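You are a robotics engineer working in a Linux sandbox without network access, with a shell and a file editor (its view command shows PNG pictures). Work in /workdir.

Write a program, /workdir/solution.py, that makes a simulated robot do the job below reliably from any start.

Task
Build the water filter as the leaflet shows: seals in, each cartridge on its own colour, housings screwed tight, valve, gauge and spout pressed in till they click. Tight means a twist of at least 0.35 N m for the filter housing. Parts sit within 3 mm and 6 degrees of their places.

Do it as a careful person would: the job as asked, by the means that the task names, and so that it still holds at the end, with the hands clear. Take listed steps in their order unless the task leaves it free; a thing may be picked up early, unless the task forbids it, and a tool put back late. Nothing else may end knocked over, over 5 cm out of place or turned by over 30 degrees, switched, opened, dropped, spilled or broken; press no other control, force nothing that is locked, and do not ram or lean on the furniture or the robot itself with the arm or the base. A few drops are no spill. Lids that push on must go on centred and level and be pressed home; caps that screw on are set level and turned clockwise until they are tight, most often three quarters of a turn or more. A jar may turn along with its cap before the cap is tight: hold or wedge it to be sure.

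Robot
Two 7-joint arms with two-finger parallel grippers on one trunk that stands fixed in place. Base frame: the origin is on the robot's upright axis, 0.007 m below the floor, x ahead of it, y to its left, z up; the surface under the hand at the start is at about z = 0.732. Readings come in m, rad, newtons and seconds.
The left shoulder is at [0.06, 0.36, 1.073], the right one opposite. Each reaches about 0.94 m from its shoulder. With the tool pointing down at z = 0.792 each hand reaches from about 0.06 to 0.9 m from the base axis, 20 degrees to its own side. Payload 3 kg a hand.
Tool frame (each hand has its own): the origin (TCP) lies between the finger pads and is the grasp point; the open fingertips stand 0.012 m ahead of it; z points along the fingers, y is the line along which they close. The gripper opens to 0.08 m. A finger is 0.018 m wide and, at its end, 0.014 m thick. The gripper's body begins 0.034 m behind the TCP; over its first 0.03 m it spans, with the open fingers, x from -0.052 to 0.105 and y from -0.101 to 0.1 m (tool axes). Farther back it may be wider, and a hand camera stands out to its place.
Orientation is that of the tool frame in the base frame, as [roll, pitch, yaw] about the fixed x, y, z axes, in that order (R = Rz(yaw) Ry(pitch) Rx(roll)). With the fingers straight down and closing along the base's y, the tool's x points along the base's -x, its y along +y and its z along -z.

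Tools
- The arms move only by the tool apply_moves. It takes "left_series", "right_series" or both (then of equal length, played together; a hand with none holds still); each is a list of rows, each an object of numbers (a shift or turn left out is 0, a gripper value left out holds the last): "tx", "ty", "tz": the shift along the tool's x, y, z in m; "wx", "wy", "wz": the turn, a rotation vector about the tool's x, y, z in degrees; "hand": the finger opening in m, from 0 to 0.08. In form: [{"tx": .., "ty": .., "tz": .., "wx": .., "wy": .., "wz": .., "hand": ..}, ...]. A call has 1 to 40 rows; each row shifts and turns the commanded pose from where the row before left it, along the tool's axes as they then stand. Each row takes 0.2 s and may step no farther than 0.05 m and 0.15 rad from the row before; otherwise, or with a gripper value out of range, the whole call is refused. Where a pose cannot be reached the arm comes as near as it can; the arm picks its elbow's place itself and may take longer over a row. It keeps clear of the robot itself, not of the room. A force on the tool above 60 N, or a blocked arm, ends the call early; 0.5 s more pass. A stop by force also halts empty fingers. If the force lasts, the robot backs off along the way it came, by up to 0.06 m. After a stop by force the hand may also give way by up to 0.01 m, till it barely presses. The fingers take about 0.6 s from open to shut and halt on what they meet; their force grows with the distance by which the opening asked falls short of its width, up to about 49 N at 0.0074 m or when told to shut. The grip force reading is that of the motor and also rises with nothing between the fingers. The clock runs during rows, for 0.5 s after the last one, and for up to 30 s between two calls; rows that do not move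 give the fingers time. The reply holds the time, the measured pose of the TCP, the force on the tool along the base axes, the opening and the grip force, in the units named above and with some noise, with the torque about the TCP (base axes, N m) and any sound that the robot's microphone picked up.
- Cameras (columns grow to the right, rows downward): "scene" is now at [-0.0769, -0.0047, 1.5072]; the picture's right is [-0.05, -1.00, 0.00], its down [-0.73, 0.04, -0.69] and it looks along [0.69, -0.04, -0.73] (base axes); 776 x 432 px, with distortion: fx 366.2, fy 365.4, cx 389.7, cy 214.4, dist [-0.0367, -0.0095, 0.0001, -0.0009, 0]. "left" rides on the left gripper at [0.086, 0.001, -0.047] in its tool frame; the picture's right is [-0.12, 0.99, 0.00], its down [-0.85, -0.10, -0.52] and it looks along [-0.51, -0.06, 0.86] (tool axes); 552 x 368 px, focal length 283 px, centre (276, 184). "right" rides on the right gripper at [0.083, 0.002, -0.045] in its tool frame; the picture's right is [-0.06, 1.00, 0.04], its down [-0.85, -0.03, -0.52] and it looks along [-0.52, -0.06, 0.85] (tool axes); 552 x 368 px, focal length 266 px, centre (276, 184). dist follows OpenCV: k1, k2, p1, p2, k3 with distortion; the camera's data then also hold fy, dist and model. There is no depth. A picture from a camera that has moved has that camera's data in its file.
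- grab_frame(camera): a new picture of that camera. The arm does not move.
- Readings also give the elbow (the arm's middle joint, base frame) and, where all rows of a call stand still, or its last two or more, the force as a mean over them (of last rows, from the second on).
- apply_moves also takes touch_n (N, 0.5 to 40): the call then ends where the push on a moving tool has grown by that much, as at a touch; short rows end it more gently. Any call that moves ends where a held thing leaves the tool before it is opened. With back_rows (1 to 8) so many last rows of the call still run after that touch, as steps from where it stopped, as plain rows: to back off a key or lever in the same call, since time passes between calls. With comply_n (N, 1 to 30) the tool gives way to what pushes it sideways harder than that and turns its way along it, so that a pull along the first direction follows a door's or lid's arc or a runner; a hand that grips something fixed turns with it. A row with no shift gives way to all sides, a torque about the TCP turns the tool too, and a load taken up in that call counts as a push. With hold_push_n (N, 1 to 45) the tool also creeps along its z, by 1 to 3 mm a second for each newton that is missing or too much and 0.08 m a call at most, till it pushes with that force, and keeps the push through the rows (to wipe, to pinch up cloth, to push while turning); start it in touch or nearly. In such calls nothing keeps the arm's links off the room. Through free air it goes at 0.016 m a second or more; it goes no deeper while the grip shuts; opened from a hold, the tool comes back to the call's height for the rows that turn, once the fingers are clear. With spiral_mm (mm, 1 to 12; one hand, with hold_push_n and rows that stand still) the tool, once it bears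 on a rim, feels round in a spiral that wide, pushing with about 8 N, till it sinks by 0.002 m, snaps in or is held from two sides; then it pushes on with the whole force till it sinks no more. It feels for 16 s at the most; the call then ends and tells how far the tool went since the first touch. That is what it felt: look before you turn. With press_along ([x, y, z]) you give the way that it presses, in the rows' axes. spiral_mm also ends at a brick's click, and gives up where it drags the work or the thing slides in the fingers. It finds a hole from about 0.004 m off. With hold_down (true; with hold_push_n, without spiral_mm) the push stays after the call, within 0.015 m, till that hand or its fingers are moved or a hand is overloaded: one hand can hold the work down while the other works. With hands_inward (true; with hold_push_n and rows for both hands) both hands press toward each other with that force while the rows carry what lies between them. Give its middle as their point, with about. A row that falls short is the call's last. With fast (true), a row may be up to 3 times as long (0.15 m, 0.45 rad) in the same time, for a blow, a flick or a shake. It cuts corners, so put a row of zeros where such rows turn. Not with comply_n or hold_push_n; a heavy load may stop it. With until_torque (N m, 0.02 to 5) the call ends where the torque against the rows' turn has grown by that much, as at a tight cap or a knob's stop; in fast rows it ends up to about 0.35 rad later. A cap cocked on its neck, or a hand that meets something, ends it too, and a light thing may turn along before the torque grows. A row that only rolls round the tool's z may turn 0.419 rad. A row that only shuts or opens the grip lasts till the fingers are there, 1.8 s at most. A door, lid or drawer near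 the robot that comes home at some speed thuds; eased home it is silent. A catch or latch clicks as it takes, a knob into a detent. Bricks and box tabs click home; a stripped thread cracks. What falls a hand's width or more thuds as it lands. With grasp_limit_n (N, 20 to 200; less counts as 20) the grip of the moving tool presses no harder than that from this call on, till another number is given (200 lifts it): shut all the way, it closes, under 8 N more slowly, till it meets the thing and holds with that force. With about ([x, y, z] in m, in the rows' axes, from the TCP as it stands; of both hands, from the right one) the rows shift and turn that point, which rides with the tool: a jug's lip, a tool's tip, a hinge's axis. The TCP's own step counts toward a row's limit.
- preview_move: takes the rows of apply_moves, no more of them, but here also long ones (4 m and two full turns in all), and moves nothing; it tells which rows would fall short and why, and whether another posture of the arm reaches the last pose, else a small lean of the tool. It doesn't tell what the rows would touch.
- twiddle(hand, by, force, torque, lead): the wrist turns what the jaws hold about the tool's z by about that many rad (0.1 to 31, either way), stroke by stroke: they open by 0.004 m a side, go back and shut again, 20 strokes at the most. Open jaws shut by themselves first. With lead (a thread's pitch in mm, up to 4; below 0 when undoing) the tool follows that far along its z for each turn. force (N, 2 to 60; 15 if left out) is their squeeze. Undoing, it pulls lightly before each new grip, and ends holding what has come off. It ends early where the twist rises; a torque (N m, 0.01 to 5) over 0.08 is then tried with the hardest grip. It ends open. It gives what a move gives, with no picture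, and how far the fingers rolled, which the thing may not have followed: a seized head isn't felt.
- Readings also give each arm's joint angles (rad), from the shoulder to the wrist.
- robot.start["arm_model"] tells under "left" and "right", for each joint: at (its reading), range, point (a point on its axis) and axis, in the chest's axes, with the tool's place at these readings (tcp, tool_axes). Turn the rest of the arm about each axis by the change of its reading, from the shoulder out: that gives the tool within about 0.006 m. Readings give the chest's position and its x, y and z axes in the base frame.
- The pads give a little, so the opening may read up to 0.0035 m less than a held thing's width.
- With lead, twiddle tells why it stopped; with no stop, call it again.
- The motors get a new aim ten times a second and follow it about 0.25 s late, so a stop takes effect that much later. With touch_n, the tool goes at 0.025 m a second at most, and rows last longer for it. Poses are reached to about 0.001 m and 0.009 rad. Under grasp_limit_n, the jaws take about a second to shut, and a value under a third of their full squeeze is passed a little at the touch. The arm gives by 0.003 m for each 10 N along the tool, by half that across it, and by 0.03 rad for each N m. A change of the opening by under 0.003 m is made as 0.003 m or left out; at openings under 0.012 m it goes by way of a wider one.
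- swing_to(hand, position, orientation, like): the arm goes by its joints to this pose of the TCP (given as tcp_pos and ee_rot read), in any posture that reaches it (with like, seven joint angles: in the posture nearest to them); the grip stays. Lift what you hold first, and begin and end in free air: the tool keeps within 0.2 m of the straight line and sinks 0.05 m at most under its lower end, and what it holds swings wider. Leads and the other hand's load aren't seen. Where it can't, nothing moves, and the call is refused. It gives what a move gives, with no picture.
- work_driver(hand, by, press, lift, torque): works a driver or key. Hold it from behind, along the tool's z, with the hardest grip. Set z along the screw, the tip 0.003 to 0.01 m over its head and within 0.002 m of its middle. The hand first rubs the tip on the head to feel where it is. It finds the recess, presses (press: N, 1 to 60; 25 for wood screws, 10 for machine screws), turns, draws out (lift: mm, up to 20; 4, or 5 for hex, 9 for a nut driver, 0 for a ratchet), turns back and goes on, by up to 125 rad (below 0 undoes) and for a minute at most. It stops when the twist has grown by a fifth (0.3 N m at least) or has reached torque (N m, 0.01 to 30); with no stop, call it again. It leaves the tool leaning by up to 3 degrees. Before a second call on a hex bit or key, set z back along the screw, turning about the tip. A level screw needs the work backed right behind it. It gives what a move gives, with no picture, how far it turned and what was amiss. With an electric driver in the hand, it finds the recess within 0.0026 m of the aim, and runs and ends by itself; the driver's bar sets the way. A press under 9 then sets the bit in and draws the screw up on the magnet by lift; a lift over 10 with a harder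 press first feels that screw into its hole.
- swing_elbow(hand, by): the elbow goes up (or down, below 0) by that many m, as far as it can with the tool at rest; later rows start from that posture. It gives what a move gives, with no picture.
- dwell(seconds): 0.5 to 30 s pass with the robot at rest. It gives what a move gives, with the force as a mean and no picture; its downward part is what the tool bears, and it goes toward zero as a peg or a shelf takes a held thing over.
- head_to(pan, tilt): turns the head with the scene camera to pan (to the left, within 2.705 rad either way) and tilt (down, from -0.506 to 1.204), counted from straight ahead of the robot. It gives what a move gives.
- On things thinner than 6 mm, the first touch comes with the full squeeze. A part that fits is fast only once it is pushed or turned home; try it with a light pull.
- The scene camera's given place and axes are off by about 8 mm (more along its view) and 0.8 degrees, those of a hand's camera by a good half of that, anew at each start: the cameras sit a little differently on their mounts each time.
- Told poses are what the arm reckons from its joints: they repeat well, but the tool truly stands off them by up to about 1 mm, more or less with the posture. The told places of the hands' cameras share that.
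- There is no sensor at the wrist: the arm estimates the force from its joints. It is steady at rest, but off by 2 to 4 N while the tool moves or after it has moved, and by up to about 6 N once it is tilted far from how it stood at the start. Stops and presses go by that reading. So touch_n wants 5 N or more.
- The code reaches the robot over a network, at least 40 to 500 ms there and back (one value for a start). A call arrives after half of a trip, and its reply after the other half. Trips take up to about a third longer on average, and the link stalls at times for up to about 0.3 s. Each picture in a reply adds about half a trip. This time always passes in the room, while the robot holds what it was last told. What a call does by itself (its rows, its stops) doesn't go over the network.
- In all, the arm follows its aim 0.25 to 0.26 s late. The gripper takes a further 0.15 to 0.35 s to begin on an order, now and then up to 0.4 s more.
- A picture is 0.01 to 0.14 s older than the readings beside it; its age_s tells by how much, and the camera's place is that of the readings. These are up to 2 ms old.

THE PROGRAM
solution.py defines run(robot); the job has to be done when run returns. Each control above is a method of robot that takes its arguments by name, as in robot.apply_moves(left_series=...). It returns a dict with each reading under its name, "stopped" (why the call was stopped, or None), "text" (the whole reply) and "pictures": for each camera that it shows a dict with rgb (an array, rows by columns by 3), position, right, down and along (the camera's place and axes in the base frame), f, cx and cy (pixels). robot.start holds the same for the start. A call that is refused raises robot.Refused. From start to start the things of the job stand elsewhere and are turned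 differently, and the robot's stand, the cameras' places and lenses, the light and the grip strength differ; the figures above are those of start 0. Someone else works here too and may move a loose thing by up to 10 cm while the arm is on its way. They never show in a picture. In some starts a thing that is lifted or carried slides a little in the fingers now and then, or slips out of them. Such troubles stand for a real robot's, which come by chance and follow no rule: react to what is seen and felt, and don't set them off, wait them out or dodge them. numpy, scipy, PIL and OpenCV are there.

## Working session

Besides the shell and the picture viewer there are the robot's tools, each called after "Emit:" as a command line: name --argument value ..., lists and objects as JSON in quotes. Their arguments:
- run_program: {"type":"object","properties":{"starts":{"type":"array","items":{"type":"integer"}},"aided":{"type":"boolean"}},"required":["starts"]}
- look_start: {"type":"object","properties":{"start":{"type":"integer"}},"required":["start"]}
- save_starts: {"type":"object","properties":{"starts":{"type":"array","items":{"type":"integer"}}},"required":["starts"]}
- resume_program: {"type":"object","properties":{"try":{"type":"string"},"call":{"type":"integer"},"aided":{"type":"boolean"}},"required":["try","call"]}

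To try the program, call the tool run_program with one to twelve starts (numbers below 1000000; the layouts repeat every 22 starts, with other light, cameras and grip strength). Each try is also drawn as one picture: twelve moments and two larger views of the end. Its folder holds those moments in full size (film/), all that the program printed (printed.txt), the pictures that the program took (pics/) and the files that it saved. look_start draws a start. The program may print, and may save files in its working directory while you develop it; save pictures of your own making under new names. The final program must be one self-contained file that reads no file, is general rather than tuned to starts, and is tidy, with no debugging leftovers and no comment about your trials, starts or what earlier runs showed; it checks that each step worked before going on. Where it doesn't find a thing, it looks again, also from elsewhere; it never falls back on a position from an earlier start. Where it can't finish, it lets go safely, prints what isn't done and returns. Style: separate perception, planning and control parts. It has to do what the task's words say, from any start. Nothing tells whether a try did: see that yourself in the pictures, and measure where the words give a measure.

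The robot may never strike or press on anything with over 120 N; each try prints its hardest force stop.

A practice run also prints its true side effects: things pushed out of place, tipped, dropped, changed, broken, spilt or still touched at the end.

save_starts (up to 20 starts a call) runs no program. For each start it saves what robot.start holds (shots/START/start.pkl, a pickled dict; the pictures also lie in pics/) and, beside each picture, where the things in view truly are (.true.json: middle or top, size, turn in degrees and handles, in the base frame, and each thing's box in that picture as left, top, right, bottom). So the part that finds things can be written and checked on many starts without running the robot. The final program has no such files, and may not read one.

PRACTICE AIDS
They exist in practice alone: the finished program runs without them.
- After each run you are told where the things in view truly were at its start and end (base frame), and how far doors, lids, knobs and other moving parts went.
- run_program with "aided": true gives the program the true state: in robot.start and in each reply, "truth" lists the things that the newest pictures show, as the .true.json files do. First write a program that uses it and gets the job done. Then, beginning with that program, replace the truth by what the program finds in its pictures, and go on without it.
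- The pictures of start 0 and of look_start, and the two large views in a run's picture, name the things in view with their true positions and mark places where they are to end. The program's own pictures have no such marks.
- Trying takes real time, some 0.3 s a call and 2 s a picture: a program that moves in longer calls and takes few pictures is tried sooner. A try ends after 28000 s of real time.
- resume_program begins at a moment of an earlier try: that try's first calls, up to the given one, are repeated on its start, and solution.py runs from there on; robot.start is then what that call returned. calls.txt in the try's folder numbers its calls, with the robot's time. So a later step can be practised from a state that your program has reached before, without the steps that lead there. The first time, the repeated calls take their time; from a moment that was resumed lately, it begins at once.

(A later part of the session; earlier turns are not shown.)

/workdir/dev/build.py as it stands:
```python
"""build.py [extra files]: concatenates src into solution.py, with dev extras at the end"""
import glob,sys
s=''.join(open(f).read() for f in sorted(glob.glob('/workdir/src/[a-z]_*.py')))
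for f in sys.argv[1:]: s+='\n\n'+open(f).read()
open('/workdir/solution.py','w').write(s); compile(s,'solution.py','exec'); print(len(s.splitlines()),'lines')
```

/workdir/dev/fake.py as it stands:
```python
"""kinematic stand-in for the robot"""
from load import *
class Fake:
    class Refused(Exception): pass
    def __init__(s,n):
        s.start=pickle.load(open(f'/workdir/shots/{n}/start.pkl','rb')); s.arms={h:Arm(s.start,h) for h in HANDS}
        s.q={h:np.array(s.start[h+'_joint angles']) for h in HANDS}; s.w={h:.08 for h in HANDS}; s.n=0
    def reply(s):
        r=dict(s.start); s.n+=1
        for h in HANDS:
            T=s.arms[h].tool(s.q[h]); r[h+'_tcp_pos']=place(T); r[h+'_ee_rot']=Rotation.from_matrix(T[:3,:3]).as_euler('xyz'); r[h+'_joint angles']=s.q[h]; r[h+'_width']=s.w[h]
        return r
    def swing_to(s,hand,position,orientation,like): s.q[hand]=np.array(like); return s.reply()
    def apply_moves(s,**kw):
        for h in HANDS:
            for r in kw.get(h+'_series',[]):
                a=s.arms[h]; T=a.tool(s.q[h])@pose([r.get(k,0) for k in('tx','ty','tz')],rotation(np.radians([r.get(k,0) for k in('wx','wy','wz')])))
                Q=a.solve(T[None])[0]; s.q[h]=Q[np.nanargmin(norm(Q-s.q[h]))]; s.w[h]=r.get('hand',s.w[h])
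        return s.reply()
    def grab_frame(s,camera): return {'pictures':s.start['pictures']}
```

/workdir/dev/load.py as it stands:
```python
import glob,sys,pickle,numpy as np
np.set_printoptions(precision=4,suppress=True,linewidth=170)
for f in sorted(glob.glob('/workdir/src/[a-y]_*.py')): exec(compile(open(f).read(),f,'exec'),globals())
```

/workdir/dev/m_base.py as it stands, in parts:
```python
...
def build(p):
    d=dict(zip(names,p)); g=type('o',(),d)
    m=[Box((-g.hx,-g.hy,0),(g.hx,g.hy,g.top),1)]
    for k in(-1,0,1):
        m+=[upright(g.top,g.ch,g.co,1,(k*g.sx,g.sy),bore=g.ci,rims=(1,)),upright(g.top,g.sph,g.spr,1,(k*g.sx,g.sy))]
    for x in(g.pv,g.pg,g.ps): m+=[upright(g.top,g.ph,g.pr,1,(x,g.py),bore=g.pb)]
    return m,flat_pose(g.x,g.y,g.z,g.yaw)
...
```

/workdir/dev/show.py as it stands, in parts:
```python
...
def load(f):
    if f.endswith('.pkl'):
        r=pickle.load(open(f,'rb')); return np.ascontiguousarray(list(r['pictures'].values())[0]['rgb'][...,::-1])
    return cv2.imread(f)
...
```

Emit:
run_program --starts '[11,12,13,14,15,16,17,18,20,21]' --aided true

```text
start 11: the program ran to its end; ended at 48 s after 25 calls; force stops 0; side effects: none; picture: runs/018_start11/film.png
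truly, at the start (base frame, m): filter base middle [0.531, 0.077, 0.742], turned -12.0 degrees; red seal middle [0.753, 0.214, 0.733], turned 3.0 degrees; white sediment cartridge middle [0.799, 0.107, 0.767], turned -126.0 degrees; red seal middle [0.732, 0.138, 0.733], turned -43.0 degrees; black carbon cartridge middle [0.71, -0.115, 0.767], turned 96.0 degrees; red seal middle [0.713, 0.048, 0.733], turned -172.0 degrees; orange mineral cartridge middle [0.725, 0.329, 0.767], turned 117.0 degrees; filter housing middle [0.508, -0.11, 0.746], turned 108.0 degrees; filter housing middle [0.526, 0.294, 0.781], turned 175.0 degrees; filter housing middle [0.868, -0.174, 0.746], turned 32.0 degrees; inlet valve middle [0.523, -0.047, 0.725], turned -162.0 degrees; pressure gauge middle [0.772, -0.191, 0.73], turned -127.0 degrees; swan neck spout middle [0.682, -0.29, 0.8], turned -125.0 degrees; cardamom cup middle [0.549, 0.466, 0.734], turned 49.0 degrees; fittings block middle [0.643, -0.224, 0.728], turned -125.0 degrees; chilli cup middle [0.655, 0.453, 0.734], turned -27.0 degrees
truly, at the end (base frame, m): filter base middle [0.531, 0.077, 0.742], turned -12.0 degrees; red seal middle [0.753, 0.214, 0.733], turned 3.0 degrees; white sediment cartridge middle [0.799, 0.107, 0.767], turned -126.0 degrees; red seal middle [0.732, 0.138, 0.733], turned -43.0 degrees; black carbon cartridge middle [0.71, -0.115, 0.767], turned 96.0 degrees; red seal middle [0.713, 0.048, 0.733], turned -172.0 degrees; orange mineral cartridge middle [0.725, 0.329, 0.767], turned 117.0 degrees; filter housing middle [0.508, -0.11, 0.746], turned 108.0 degrees; filter housing middle [0.526, 0.294, 0.781], turned 175.0 degrees; filter housing middle [0.868, -0.174, 0.746], turned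 32.0 degrees; inlet valve middle [0.523, -0.047, 0.725], turned -162.0 degrees; pressure gauge middle [0.772, -0.191, 0.73], turned -127.0 degrees; swan neck spout middle [0.682, -0.29, 0.8], turned -125.0 degrees
real 33 sim 48.0

start 12: the program ran to its end; ended at 41 s after 24 calls; force stops 0; side effects: none; picture: runs/018_start12/film.png
truly, at the start (base frame, m): filter base middle [0.449, -0.042, 0.759], turned -93.0 degrees; red seal middle [0.801, 0.113, 0.75], turned -12.0 degrees; white sediment cartridge middle [0.604, 0.183, 0.784], turned -81.0 degrees; red seal middle [0.762, 0.03, 0.75], turned -13.0 degrees; black carbon cartridge middle [0.771, -0.267, 0.784], turned -88.0 degrees; red seal middle [0.725, -0.038, 0.75], turned 144.0 degrees; orange mineral cartridge middle [0.67, 0.09, 0.784], turned 166.0 degrees; filter housing middle [0.49, -0.325, 0.762], turned -129.0 degrees; filter housing middle [0.672, -0.233, 0.762], turned -170.0 degrees; filter housing middle [0.718, 0.19, 0.798], turned -176.0 degrees; inlet valve middle [0.657, -0.093, 0.741], turned -98.0 degrees; pressure gauge middle [0.557, -0.273, 0.746], turned -140.0 degrees; swan neck spout middle [0.735, -0.445, 0.816], turned -90.0 degrees; cardamom cup middle [0.574, 0.275, 0.751], turned 44.0 degrees; fittings block middle [0.665, -0.414, 0.745], turned -90.0 degrees; mustard seed cup middle [0.608, 0.391, 0.751], turned -73.0 degrees
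truly, at the end (base frame, m): filter base middle [0.449, -0.042, 0.759], turned -93.0 degrees; red seal middle [0.801, 0.113, 0.75], turned -12.0 degrees; white sediment cartridge middle [0.604, 0.183, 0.784], turned -81.0 degrees; red seal middle [0.762, 0.03, 0.75], turned -13.0 degrees; black carbon cartridge middle [0.771, -0.267, 0.784], turned -88.0 degrees; red seal middle [0.725, -0.038, 0.75], turned 144.0 degrees; orange mineral cartridge middle [0.67, 0.09, 0.784], turned 166.0 degrees; filter housing middle [0.49, -0.325, 0.762], turned -129.0 degrees; filter housing middle [0.672, -0.233, 0.762], turned -170.0 degrees; filter housing middle [0.718, 0.19, 0.798], turned -176.0 degrees; inlet valve middle [0.657, -0.093, 0.741], turned -98.0 degrees; pressure gauge middle [0.557, -0.273, 0.746], turned -140.0 degrees; swan neck spout middle [0.735, -0.445, 0.816], turned -90.0 degrees
real 29 sim 41.3

start 13: the program ran to its end; ended at 47 s after 24 calls; force stops 0; side effects: none; picture: runs/018_start13/film.png
truly, at the start (base frame, m): filter base middle [0.788, -0.051, 0.758], turned 121.0 degrees; red seal middle [0.702, -0.176, 0.749], turned 32.0 degrees; white sediment cartridge middle [0.92, 0.098, 0.783], turned 178.0 degrees; red seal middle [0.658, -0.099, 0.749], turned -119.0 degrees; black carbon cartridge middle [0.944, -0.162, 0.783], turned -109.0 degrees; red seal middle [0.624, -0.02, 0.749], turned -168.0 degrees; orange mineral cartridge middle [0.737, -0.262, 0.783], turned 31.0 degrees; filter housing middle [0.895, 0.183, 0.762], turned 78.0 degrees; filter housing middle [0.695, 0.107, 0.762], turned 120.0 degrees; filter housing middle [0.581, 0.076, 0.797], turned 16.0 degrees; inlet valve middle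 [0.661, 0.323, 0.741], turned -148.0 degrees; pressure gauge middle [0.747, 0.28, 0.746], turned 151.0 degrees; swan neck spout middle [0.571, 0.248, 0.816], turned 94.0 degrees; leaflet middle [0.541, -0.246, 0.866], turned 106.0 degrees; seal rest middle [0.66, -0.098, 0.74], turned 117.0 degrees; fittings block middle [0.643, 0.222, 0.744], turned 94.0 degrees
truly, at the end (base frame, m): filter base middle [0.788, -0.051, 0.758], turned 121.0 degrees; red seal middle [0.702, -0.176, 0.749], turned 32.0 degrees; white sediment cartridge middle [0.92, 0.098, 0.783], turned 178.0 degrees; red seal middle [0.658, -0.099, 0.749], turned -119.0 degrees; black carbon cartridge middle [0.944, -0.162, 0.783], turned -109.0 degrees; red seal middle [0.624, -0.02, 0.749], turned -168.0 degrees; orange mineral cartridge middle [0.737, -0.262, 0.783], turned 31.0 degrees; filter housing middle [0.895, 0.183, 0.762], turned 78.0 degrees; filter housing middle [0.695, 0.107, 0.762], turned 120.0 degrees; filter housing middle [0.581, 0.076, 0.797], turned 16.0 degrees; inlet valve middle [0.661, 0.323, 0.741], turned -148.0 degrees; pressure gauge middle [0.747, 0.28, 0.746], turned 151.0 degrees; swan neck spout middle [0.571, 0.248, 0.816], turned 94.0 degrees
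real 32 sim 46.8

start 14: the program ran to its end; ended at 42 s after 25 calls; force stops 0; side effects: none; picture: runs/018_start14/film.png
truly, at the start (base frame, m): filter base middle [0.495, -0.025, 0.76], turned -55.0 degrees; red seal middle [0.762, 0.092, 0.751], turned -174.0 degrees; white sediment cartridge middle [0.647, 0.204, 0.785], turned -59.0 degrees; red seal middle [0.777, 0.003, 0.751], turned 18.0 degrees; black carbon cartridge middle [0.745, 0.171, 0.785], turned 155.0 degrees; red seal middle [0.797, -0.083, 0.751], turned -145.0 degrees; orange mineral cartridge middle [0.597, -0.238, 0.785], turned -178.0 degrees; filter housing middle [0.523, 0.199, 0.799], turned 174.0 degrees; filter housing middle [0.687, -0.185, 0.763], turned -9.0 degrees; filter housing middle [0.663, -0.448, 0.763], turned -151.0 degrees; inlet valve middle [0.781, -0.197, 0.743], turned 64.0 degrees; pressure gauge middle [0.481, -0.26, 0.748], turned 2.0 degrees; swan neck spout middle [0.792, -0.353, 0.818], turned -92.0 degrees; fittings block middle [0.723, -0.32, 0.746], turned -92.0 degrees; cardamom cup middle [0.54, 0.342, 0.752], turned 9.0 degrees; chilli cup middle [0.633, 0.317, 0.752], turned -72.0 degrees
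truly, at the end (base frame, m): filter base middle [0.495, -0.025, 0.76], turned -55.0 degrees; red seal middle [0.762, 0.092, 0.751], turned -174.0 degrees; white sediment cartridge middle [0.647, 0.204, 0.785], turned -59.0 degrees; red seal middle [0.777, 0.003, 0.751], turned 18.0 degrees; black carbon cartridge middle [0.745, 0.171, 0.785], turned 155.0 degrees; red seal middle [0.797, -0.083, 0.751], turned -145.0 degrees; orange mineral cartridge middle [0.597, -0.238, 0.785], turned -178.0 degrees; filter housing middle [0.523, 0.199, 0.799], turned 174.0 degrees; filter housing middle [0.687, -0.185, 0.763], turned -9.0 degrees; filter housing middle [0.663, -0.448, 0.763], turned -151.0 degrees; inlet valve middle [0.781, -0.197, 0.743], turned 64.0 degrees; pressure gauge middle [0.481, -0.26, 0.748], turned 2.0 degrees; swan neck spout middle [0.792, -0.353, 0.818], turned -92.0 degrees
real 31 sim 42.0

start 15: the program ran to its end; ended at 33 s after 24 calls; force stops 0; side effects: none; picture: runs/018_start15/film.png
truly, at the start (base frame, m): filter base middle [0.543, 0.058, 0.754], turned 18.0 degrees; red seal middle [0.742, 0.064, 0.745], turned -33.0 degrees; white sediment cartridge middle [0.586, 0.277, 0.779], turned -166.0 degrees; red seal middle [0.745, -0.012, 0.745], turned -165.0 degrees; black carbon cartridge middle [0.561, 0.192, 0.779], turned 76.0 degrees; red seal middle [0.744, -0.105, 0.745], turned -167.0 degrees; orange mineral cartridge middle [0.686, 0.246, 0.779], turned -83.0 degrees; filter housing middle [0.595, -0.102, 0.757], turned 99.0 degrees; filter housing middle [0.461, -0.284, 0.757], turned 48.0 degrees; filter housing middle [0.739, -0.196, 0.757], turned 73.0 degrees; inlet valve middle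 [0.686, -0.36, 0.737], turned 43.0 degrees; pressure gauge middle [0.569, -0.202, 0.742], turned -44.0 degrees; swan neck spout middle [0.767, -0.318, 0.812], turned -93.0 degrees; fittings block middle [0.698, -0.284, 0.74], turned -93.0 degrees; cardamom cup middle [0.54, 0.336, 0.746], turned -1.0 degrees; chilli cup middle [0.629, 0.366, 0.746], turned 7.0 degrees
truly, at the end (base frame, m): filter base middle [0.543, 0.058, 0.754], turned 18.0 degrees; red seal middle [0.742, 0.064, 0.745], turned -33.0 degrees; white sediment cartridge middle [0.586, 0.277, 0.779], turned -166.0 degrees; red seal middle [0.745, -0.012, 0.745], turned -165.0 degrees; black carbon cartridge middle [0.561, 0.192, 0.779], turned 76.0 degrees; red seal middle [0.744, -0.105, 0.745], turned -167.0 degrees; orange mineral cartridge middle [0.686, 0.246, 0.779], turned -83.0 degrees; filter housing middle [0.595, -0.102, 0.757], turned 99.0 degrees; filter housing middle [0.461, -0.284, 0.757], turned 48.0 degrees; filter housing middle [0.739, -0.196, 0.757], turned 73.0 degrees; inlet valve middle [0.686, -0.36, 0.737], turned 43.0 degrees; pressure gauge middle [0.569, -0.202, 0.742], turned -44.0 degrees; swan neck spout middle [0.767, -0.318, 0.812], turned -93.0 degrees
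real 24 sim 32.9

start 16: the program ran to its end; ended at 40 s after 25 calls; force stops 0; side effects: none; picture: runs/018_start16/film.png
truly, at the start (base frame, m): filter base middle [0.785, -0.293, 0.743], turned 3.0 degrees; red seal middle [0.606, -0.341, 0.734], turned 6.0 degrees; white sediment cartridge middle [0.802, -0.424, 0.768], turned -172.0 degrees; red seal middle [0.581, -0.269, 0.734], turned -129.0 degrees; black carbon cartridge middle [0.518, -0.342, 0.768], turned -94.0 degrees; red seal middle [0.553, -0.184, 0.734], turned 37.0 degrees; orange mineral cartridge middle [0.666, -0.406, 0.768], turned -137.0 degrees; filter housing middle [0.844, 0.033, 0.746], turned -136.0 degrees; filter housing middle [0.693, -0.025, 0.746], turned 40.0 degrees; filter housing middle [0.313, 0.122, 0.746], turned 171.0 degrees; inlet valve middle [0.736, 0.209, 0.725], turned -115.0 degrees; pressure gauge middle [0.687, -0.154, 0.731], turned -163.0 degrees; swan neck spout middle [0.515, 0.112, 0.8], turned 108.0 degrees; fittings block middle [0.591, 0.104, 0.729], turned 108.0 degrees; turmeric cup middle [0.557, -0.471, 0.735], turned 81.0 degrees; seal rest middle [0.579, -0.264, 0.725], turned 110.0 degrees
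truly, at the end (base frame, m): filter base middle [0.785, -0.293, 0.743], turned 3.0 degrees; red seal middle [0.606, -0.341, 0.734], turned 6.0 degrees; white sediment cartridge middle [0.802, -0.424, 0.768], turned -172.0 degrees; red seal middle [0.581, -0.269, 0.734], turned -129.0 degrees; black carbon cartridge middle [0.518, -0.342, 0.768], turned -94.0 degrees; red seal middle [0.553, -0.184, 0.734], turned 37.0 degrees; orange mineral cartridge middle [0.666, -0.406, 0.768], turned -137.0 degrees; filter housing middle [0.844, 0.033, 0.746], turned -136.0 degrees; filter housing middle [0.693, -0.025, 0.746], turned 40.0 degrees; filter housing middle [0.313, 0.122, 0.746], turned 171.0 degrees; inlet valve middle [0.736, 0.209, 0.725], turned -115.0 degrees; pressure gauge middle [0.687, -0.154, 0.731], turned -163.0 degrees; swan neck spout middle [0.515, 0.112, 0.8], turned 108.0 degrees
real 29 sim 39.8

start 17: the program ran to its end; ended at 43 s after 23 calls; force stops 0; side effects: none; picture: runs/018_start17/film.png
truly, at the start (base frame, m): filter base middle [0.681, 0.189, 0.752], turned -84.0 degrees; red seal middle [0.786, 0.301, 0.743], turned 29.0 degrees; white sediment cartridge middle [0.825, 0.477, 0.777], turned 7.0 degrees; red seal middle [0.795, 0.223, 0.743], turned 166.0 degrees; black carbon cartridge middle [0.437, 0.286, 0.777], turned -145.0 degrees; red seal middle [0.798, 0.135, 0.743], turned -9.0 degrees; orange mineral cartridge middle [0.616, 0.382, 0.777], turned 32.0 degrees; filter housing middle [0.626, -0.044, 0.755], turned 58.0 degrees; filter housing middle [0.493, 0.114, 0.755], turned 157.0 degrees; filter housing middle [0.503, -0.059, 0.755], turned 18.0 degrees; inlet valve middle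 [0.864, -0.227, 0.735], turned 56.0 degrees; pressure gauge middle [0.789, -0.002, 0.74], turned -56.0 degrees; swan neck spout middle [0.905, -0.093, 0.81], turned -69.0 degrees; cardamom cup middle [0.564, 0.46, 0.744], turned 24.0 degrees; mustard seed cup middle [0.532, 0.549, 0.744], turned -90.0 degrees; chilli cup middle [0.668, 0.496, 0.744], turned 4.0 degrees
truly, at the end (base frame, m): filter base middle [0.681, 0.189, 0.752], turned -84.0 degrees; red seal middle [0.786, 0.301, 0.743], turned 29.0 degrees; white sediment cartridge middle [0.825, 0.477, 0.777], turned 7.0 degrees; red seal middle [0.795, 0.223, 0.743], turned 166.0 degrees; black carbon cartridge middle [0.437, 0.286, 0.777], turned -145.0 degrees; red seal middle [0.798, 0.135, 0.743], turned -9.0 degrees; orange mineral cartridge middle [0.616, 0.382, 0.777], turned 32.0 degrees; filter housing middle [0.626, -0.044, 0.755], turned 58.0 degrees; filter housing middle [0.493, 0.114, 0.755], turned 157.0 degrees; filter housing middle [0.503, -0.059, 0.755], turned 18.0 degrees; inlet valve middle [0.864, -0.227, 0.735], turned 56.0 degrees; pressure gauge middle [0.789, -0.002, 0.74], turned -56.0 degrees; swan neck spout middle [0.905, -0.093, 0.81], turned -69.0 degrees
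real 28 sim 43.0

start 18: the program ran to its end; ended at 43 s after 25 calls; force stops 0; side effects: none; picture: runs/018_start18/film.png
truly, at the start (base frame, m): filter base middle [0.484, 0.163, 0.741], turned -17.0 degrees; red seal middle [0.716, 0.19, 0.732], turned -15.0 degrees; white sediment cartridge middle [0.594, 0.327, 0.766], turned 53.0 degrees; red seal middle [0.714, 0.105, 0.732], turned -22.0 degrees; black carbon cartridge middle [0.751, 0.28, 0.766], turned 26.0 degrees; red seal middle [0.708, 0.013, 0.732], turned -166.0 degrees; orange mineral cartridge middle [0.666, 0.326, 0.766], turned 112.0 degrees; filter housing middle [0.632, -0.047, 0.744], turned 70.0 degrees; filter housing middle [0.439, -0.257, 0.744], turned -77.0 degrees; filter housing middle [0.819, -0.105, 0.78], turned 152.0 degrees; inlet valve middle [0.425, -0.031, 0.724], turned -168.0 degrees; pressure gauge middle [0.741, -0.086, 0.729], turned -68.0 degrees; swan neck spout middle [0.746, -0.222, 0.799], turned -90.0 degrees; fittings block middle [0.676, -0.191, 0.727], turned -90.0 degrees; cardamom cup middle [0.592, 0.399, 0.733], turned 51.0 degrees; chilli cup middle [0.68, 0.455, 0.733], turned -53.0 degrees
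truly, at the end (base frame, m): filter base middle [0.484, 0.163, 0.741], turned -17.0 degrees; red seal middle [0.716, 0.19, 0.732], turned -15.0 degrees; white sediment cartridge middle [0.594, 0.327, 0.766], turned 53.0 degrees; red seal middle [0.714, 0.105, 0.732], turned -22.0 degrees; black carbon cartridge middle [0.751, 0.28, 0.766], turned 26.0 degrees; red seal middle [0.708, 0.013, 0.732], turned -166.0 degrees; orange mineral cartridge middle [0.666, 0.326, 0.766], turned 112.0 degrees; filter housing middle [0.632, -0.047, 0.744], turned 70.0 degrees; filter housing middle [0.439, -0.257, 0.744], turned -77.0 degrees; filter housing middle [0.819, -0.105, 0.78], turned 152.0 degrees; inlet valve middle [0.425, -0.031, 0.724], turned -168.0 degrees; pressure gauge middle [0.741, -0.086, 0.729], turned -68.0 degrees; swan neck spout middle [0.746, -0.222, 0.799], turned -90.0 degrees
real 30 sim 43.2

start 20: the program ran to its end; ended at 38 s after 24 calls; force stops 0; side effects: none; picture: runs/018_start20/film.png
truly, at the start (base frame, m): filter base middle [0.878, -0.162, 0.749], turned -77.0 degrees; red seal middle [0.545, -0.316, 0.74], turned 177.0 degrees; white sediment cartridge middle [0.521, -0.41, 0.774], turned 55.0 degrees; red seal middle [0.54, -0.234, 0.74], turned 15.0 degrees; black carbon cartridge middle [0.637, -0.295, 0.774], turned -179.0 degrees; red seal middle [0.529, -0.151, 0.74], turned -167.0 degrees; orange mineral cartridge middle [0.702, -0.17, 0.774], turned 78.0 degrees; filter housing middle [0.753, 0.065, 0.752], turned 174.0 degrees; filter housing middle [0.632, -0.068, 0.752], turned 39.0 degrees; filter housing middle [0.383, 0.087, 0.752], turned -117.0 degrees; inlet valve middle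 [0.485, -0.037, 0.732], turned -55.0 degrees; pressure gauge middle [0.674, 0.193, 0.737], turned -111.0 degrees; swan neck spout middle [0.497, 0.077, 0.807], turned 110.0 degrees; fittings block middle [0.574, 0.072, 0.735], turned 110.0 degrees; turmeric cup middle [0.533, -0.495, 0.741], turned 17.0 degrees; chilli cup middle [0.62, -0.512, 0.741], turned 138.0 degrees
truly, at the end (base frame, m): filter base middle [0.878, -0.162, 0.749], turned -77.0 degrees; red seal middle [0.545, -0.316, 0.74], turned 177.0 degrees; white sediment cartridge middle [0.521, -0.41, 0.774], turned 55.0 degrees; red seal middle [0.54, -0.234, 0.74], turned 15.0 degrees; black carbon cartridge middle [0.637, -0.295, 0.774], turned -179.0 degrees; red seal middle [0.529, -0.151, 0.74], turned -167.0 degrees; orange mineral cartridge middle [0.702, -0.17, 0.774], turned 78.0 degrees; filter housing middle [0.753, 0.065, 0.752], turned 174.0 degrees; filter housing middle [0.632, -0.068, 0.752], turned 39.0 degrees; filter housing middle [0.383, 0.087, 0.752], turned -117.0 degrees; inlet valve middle [0.485, -0.037, 0.732], turned -55.0 degrees; pressure gauge middle [0.674, 0.193, 0.737], turned -111.0 degrees; swan neck spout middle [0.497, 0.077, 0.807], turned 110.0 degrees
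real 27 sim 38.3

start 21: the program ran to its end; ended at 41 s after 24 calls; force stops 0; side effects: none; picture: runs/018_start21/film.png
truly, at the start (base frame, m): filter base middle [0.429, 0.058, 0.75], turned 79.0 degrees; red seal middle [0.747, 0.113, 0.741], turned 165.0 degrees; white sediment cartridge middle [0.659, 0.273, 0.775], turned 3.0 degrees; red seal middle [0.748, 0.031, 0.741], turned 17.0 degrees; black carbon cartridge middle [0.536, 0.274, 0.775], turned -173.0 degrees; red seal middle [0.74, -0.055, 0.741], turned -167.0 degrees; orange mineral cartridge middle [0.756, 0.233, 0.775], turned 49.0 degrees; filter housing middle [0.603, 0.144, 0.753], turned -155.0 degrees; filter housing middle [0.391, -0.2, 0.753], turned -55.0 degrees; filter housing middle [0.59, 0.025, 0.753], turned 41.0 degrees; inlet valve middle [0.505, -0.333, 0.732], turned -68.0 degrees; pressure gauge middle [0.548, -0.171, 0.737], turned -173.0 degrees; swan neck spout middle [0.774, -0.233, 0.807], turned -112.0 degrees; cardamom cup middle [0.555, 0.348, 0.742], turned 55.0 degrees; fittings block middle [0.72, -0.178, 0.736], turned -112.0 degrees; mustard seed cup middle [0.519, 0.434, 0.742], turned -68.0 degrees
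truly, at the end (base frame, m): filter base middle [0.429, 0.058, 0.75], turned 79.0 degrees; red seal middle [0.747, 0.113, 0.741], turned 165.0 degrees; white sediment cartridge middle [0.659, 0.273, 0.775], turned 3.0 degrees; red seal middle [0.748, 0.031, 0.741], turned 17.0 degrees; black carbon cartridge middle [0.536, 0.274, 0.775], turned -173.0 degrees; red seal middle [0.74, -0.055, 0.741], turned -167.0 degrees; orange mineral cartridge middle [0.756, 0.233, 0.775], turned 49.0 degrees; filter housing middle [0.603, 0.144, 0.753], turned -155.0 degrees; filter housing middle [0.391, -0.2, 0.753], turned -55.0 degrees; filter housing middle [0.59, 0.025, 0.753], turned 41.0 degrees; inlet valve middle [0.505, -0.333, 0.732], turned -68.0 degrees; pressure gauge middle [0.548, -0.171, 0.737], turned -173.0 degrees; swan neck spout middle [0.774, -0.233, 0.807], turned -112.0 degrees
real 27 sim 40.6
```

```bash
cd /workdir; mkdir -p data; for d in runs/01[678]_start*; do n=${d##*start}; cp $d/survey.pkl data/s$n.pkl; done; ls data
```

```text
s0.pkl
s1.pkl
s10.pkl
s11.pkl
s12.pkl
s13.pkl
s14.pkl
s15.pkl
s16.pkl
s17.pkl
s18.pkl
s19.pkl
s2.pkl
s20.pkl
s21.pkl
s3.pkl
s4.pkl
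s5.pkl
s6.pkl
s7.pkl
s8.pkl
s9.pkl
```

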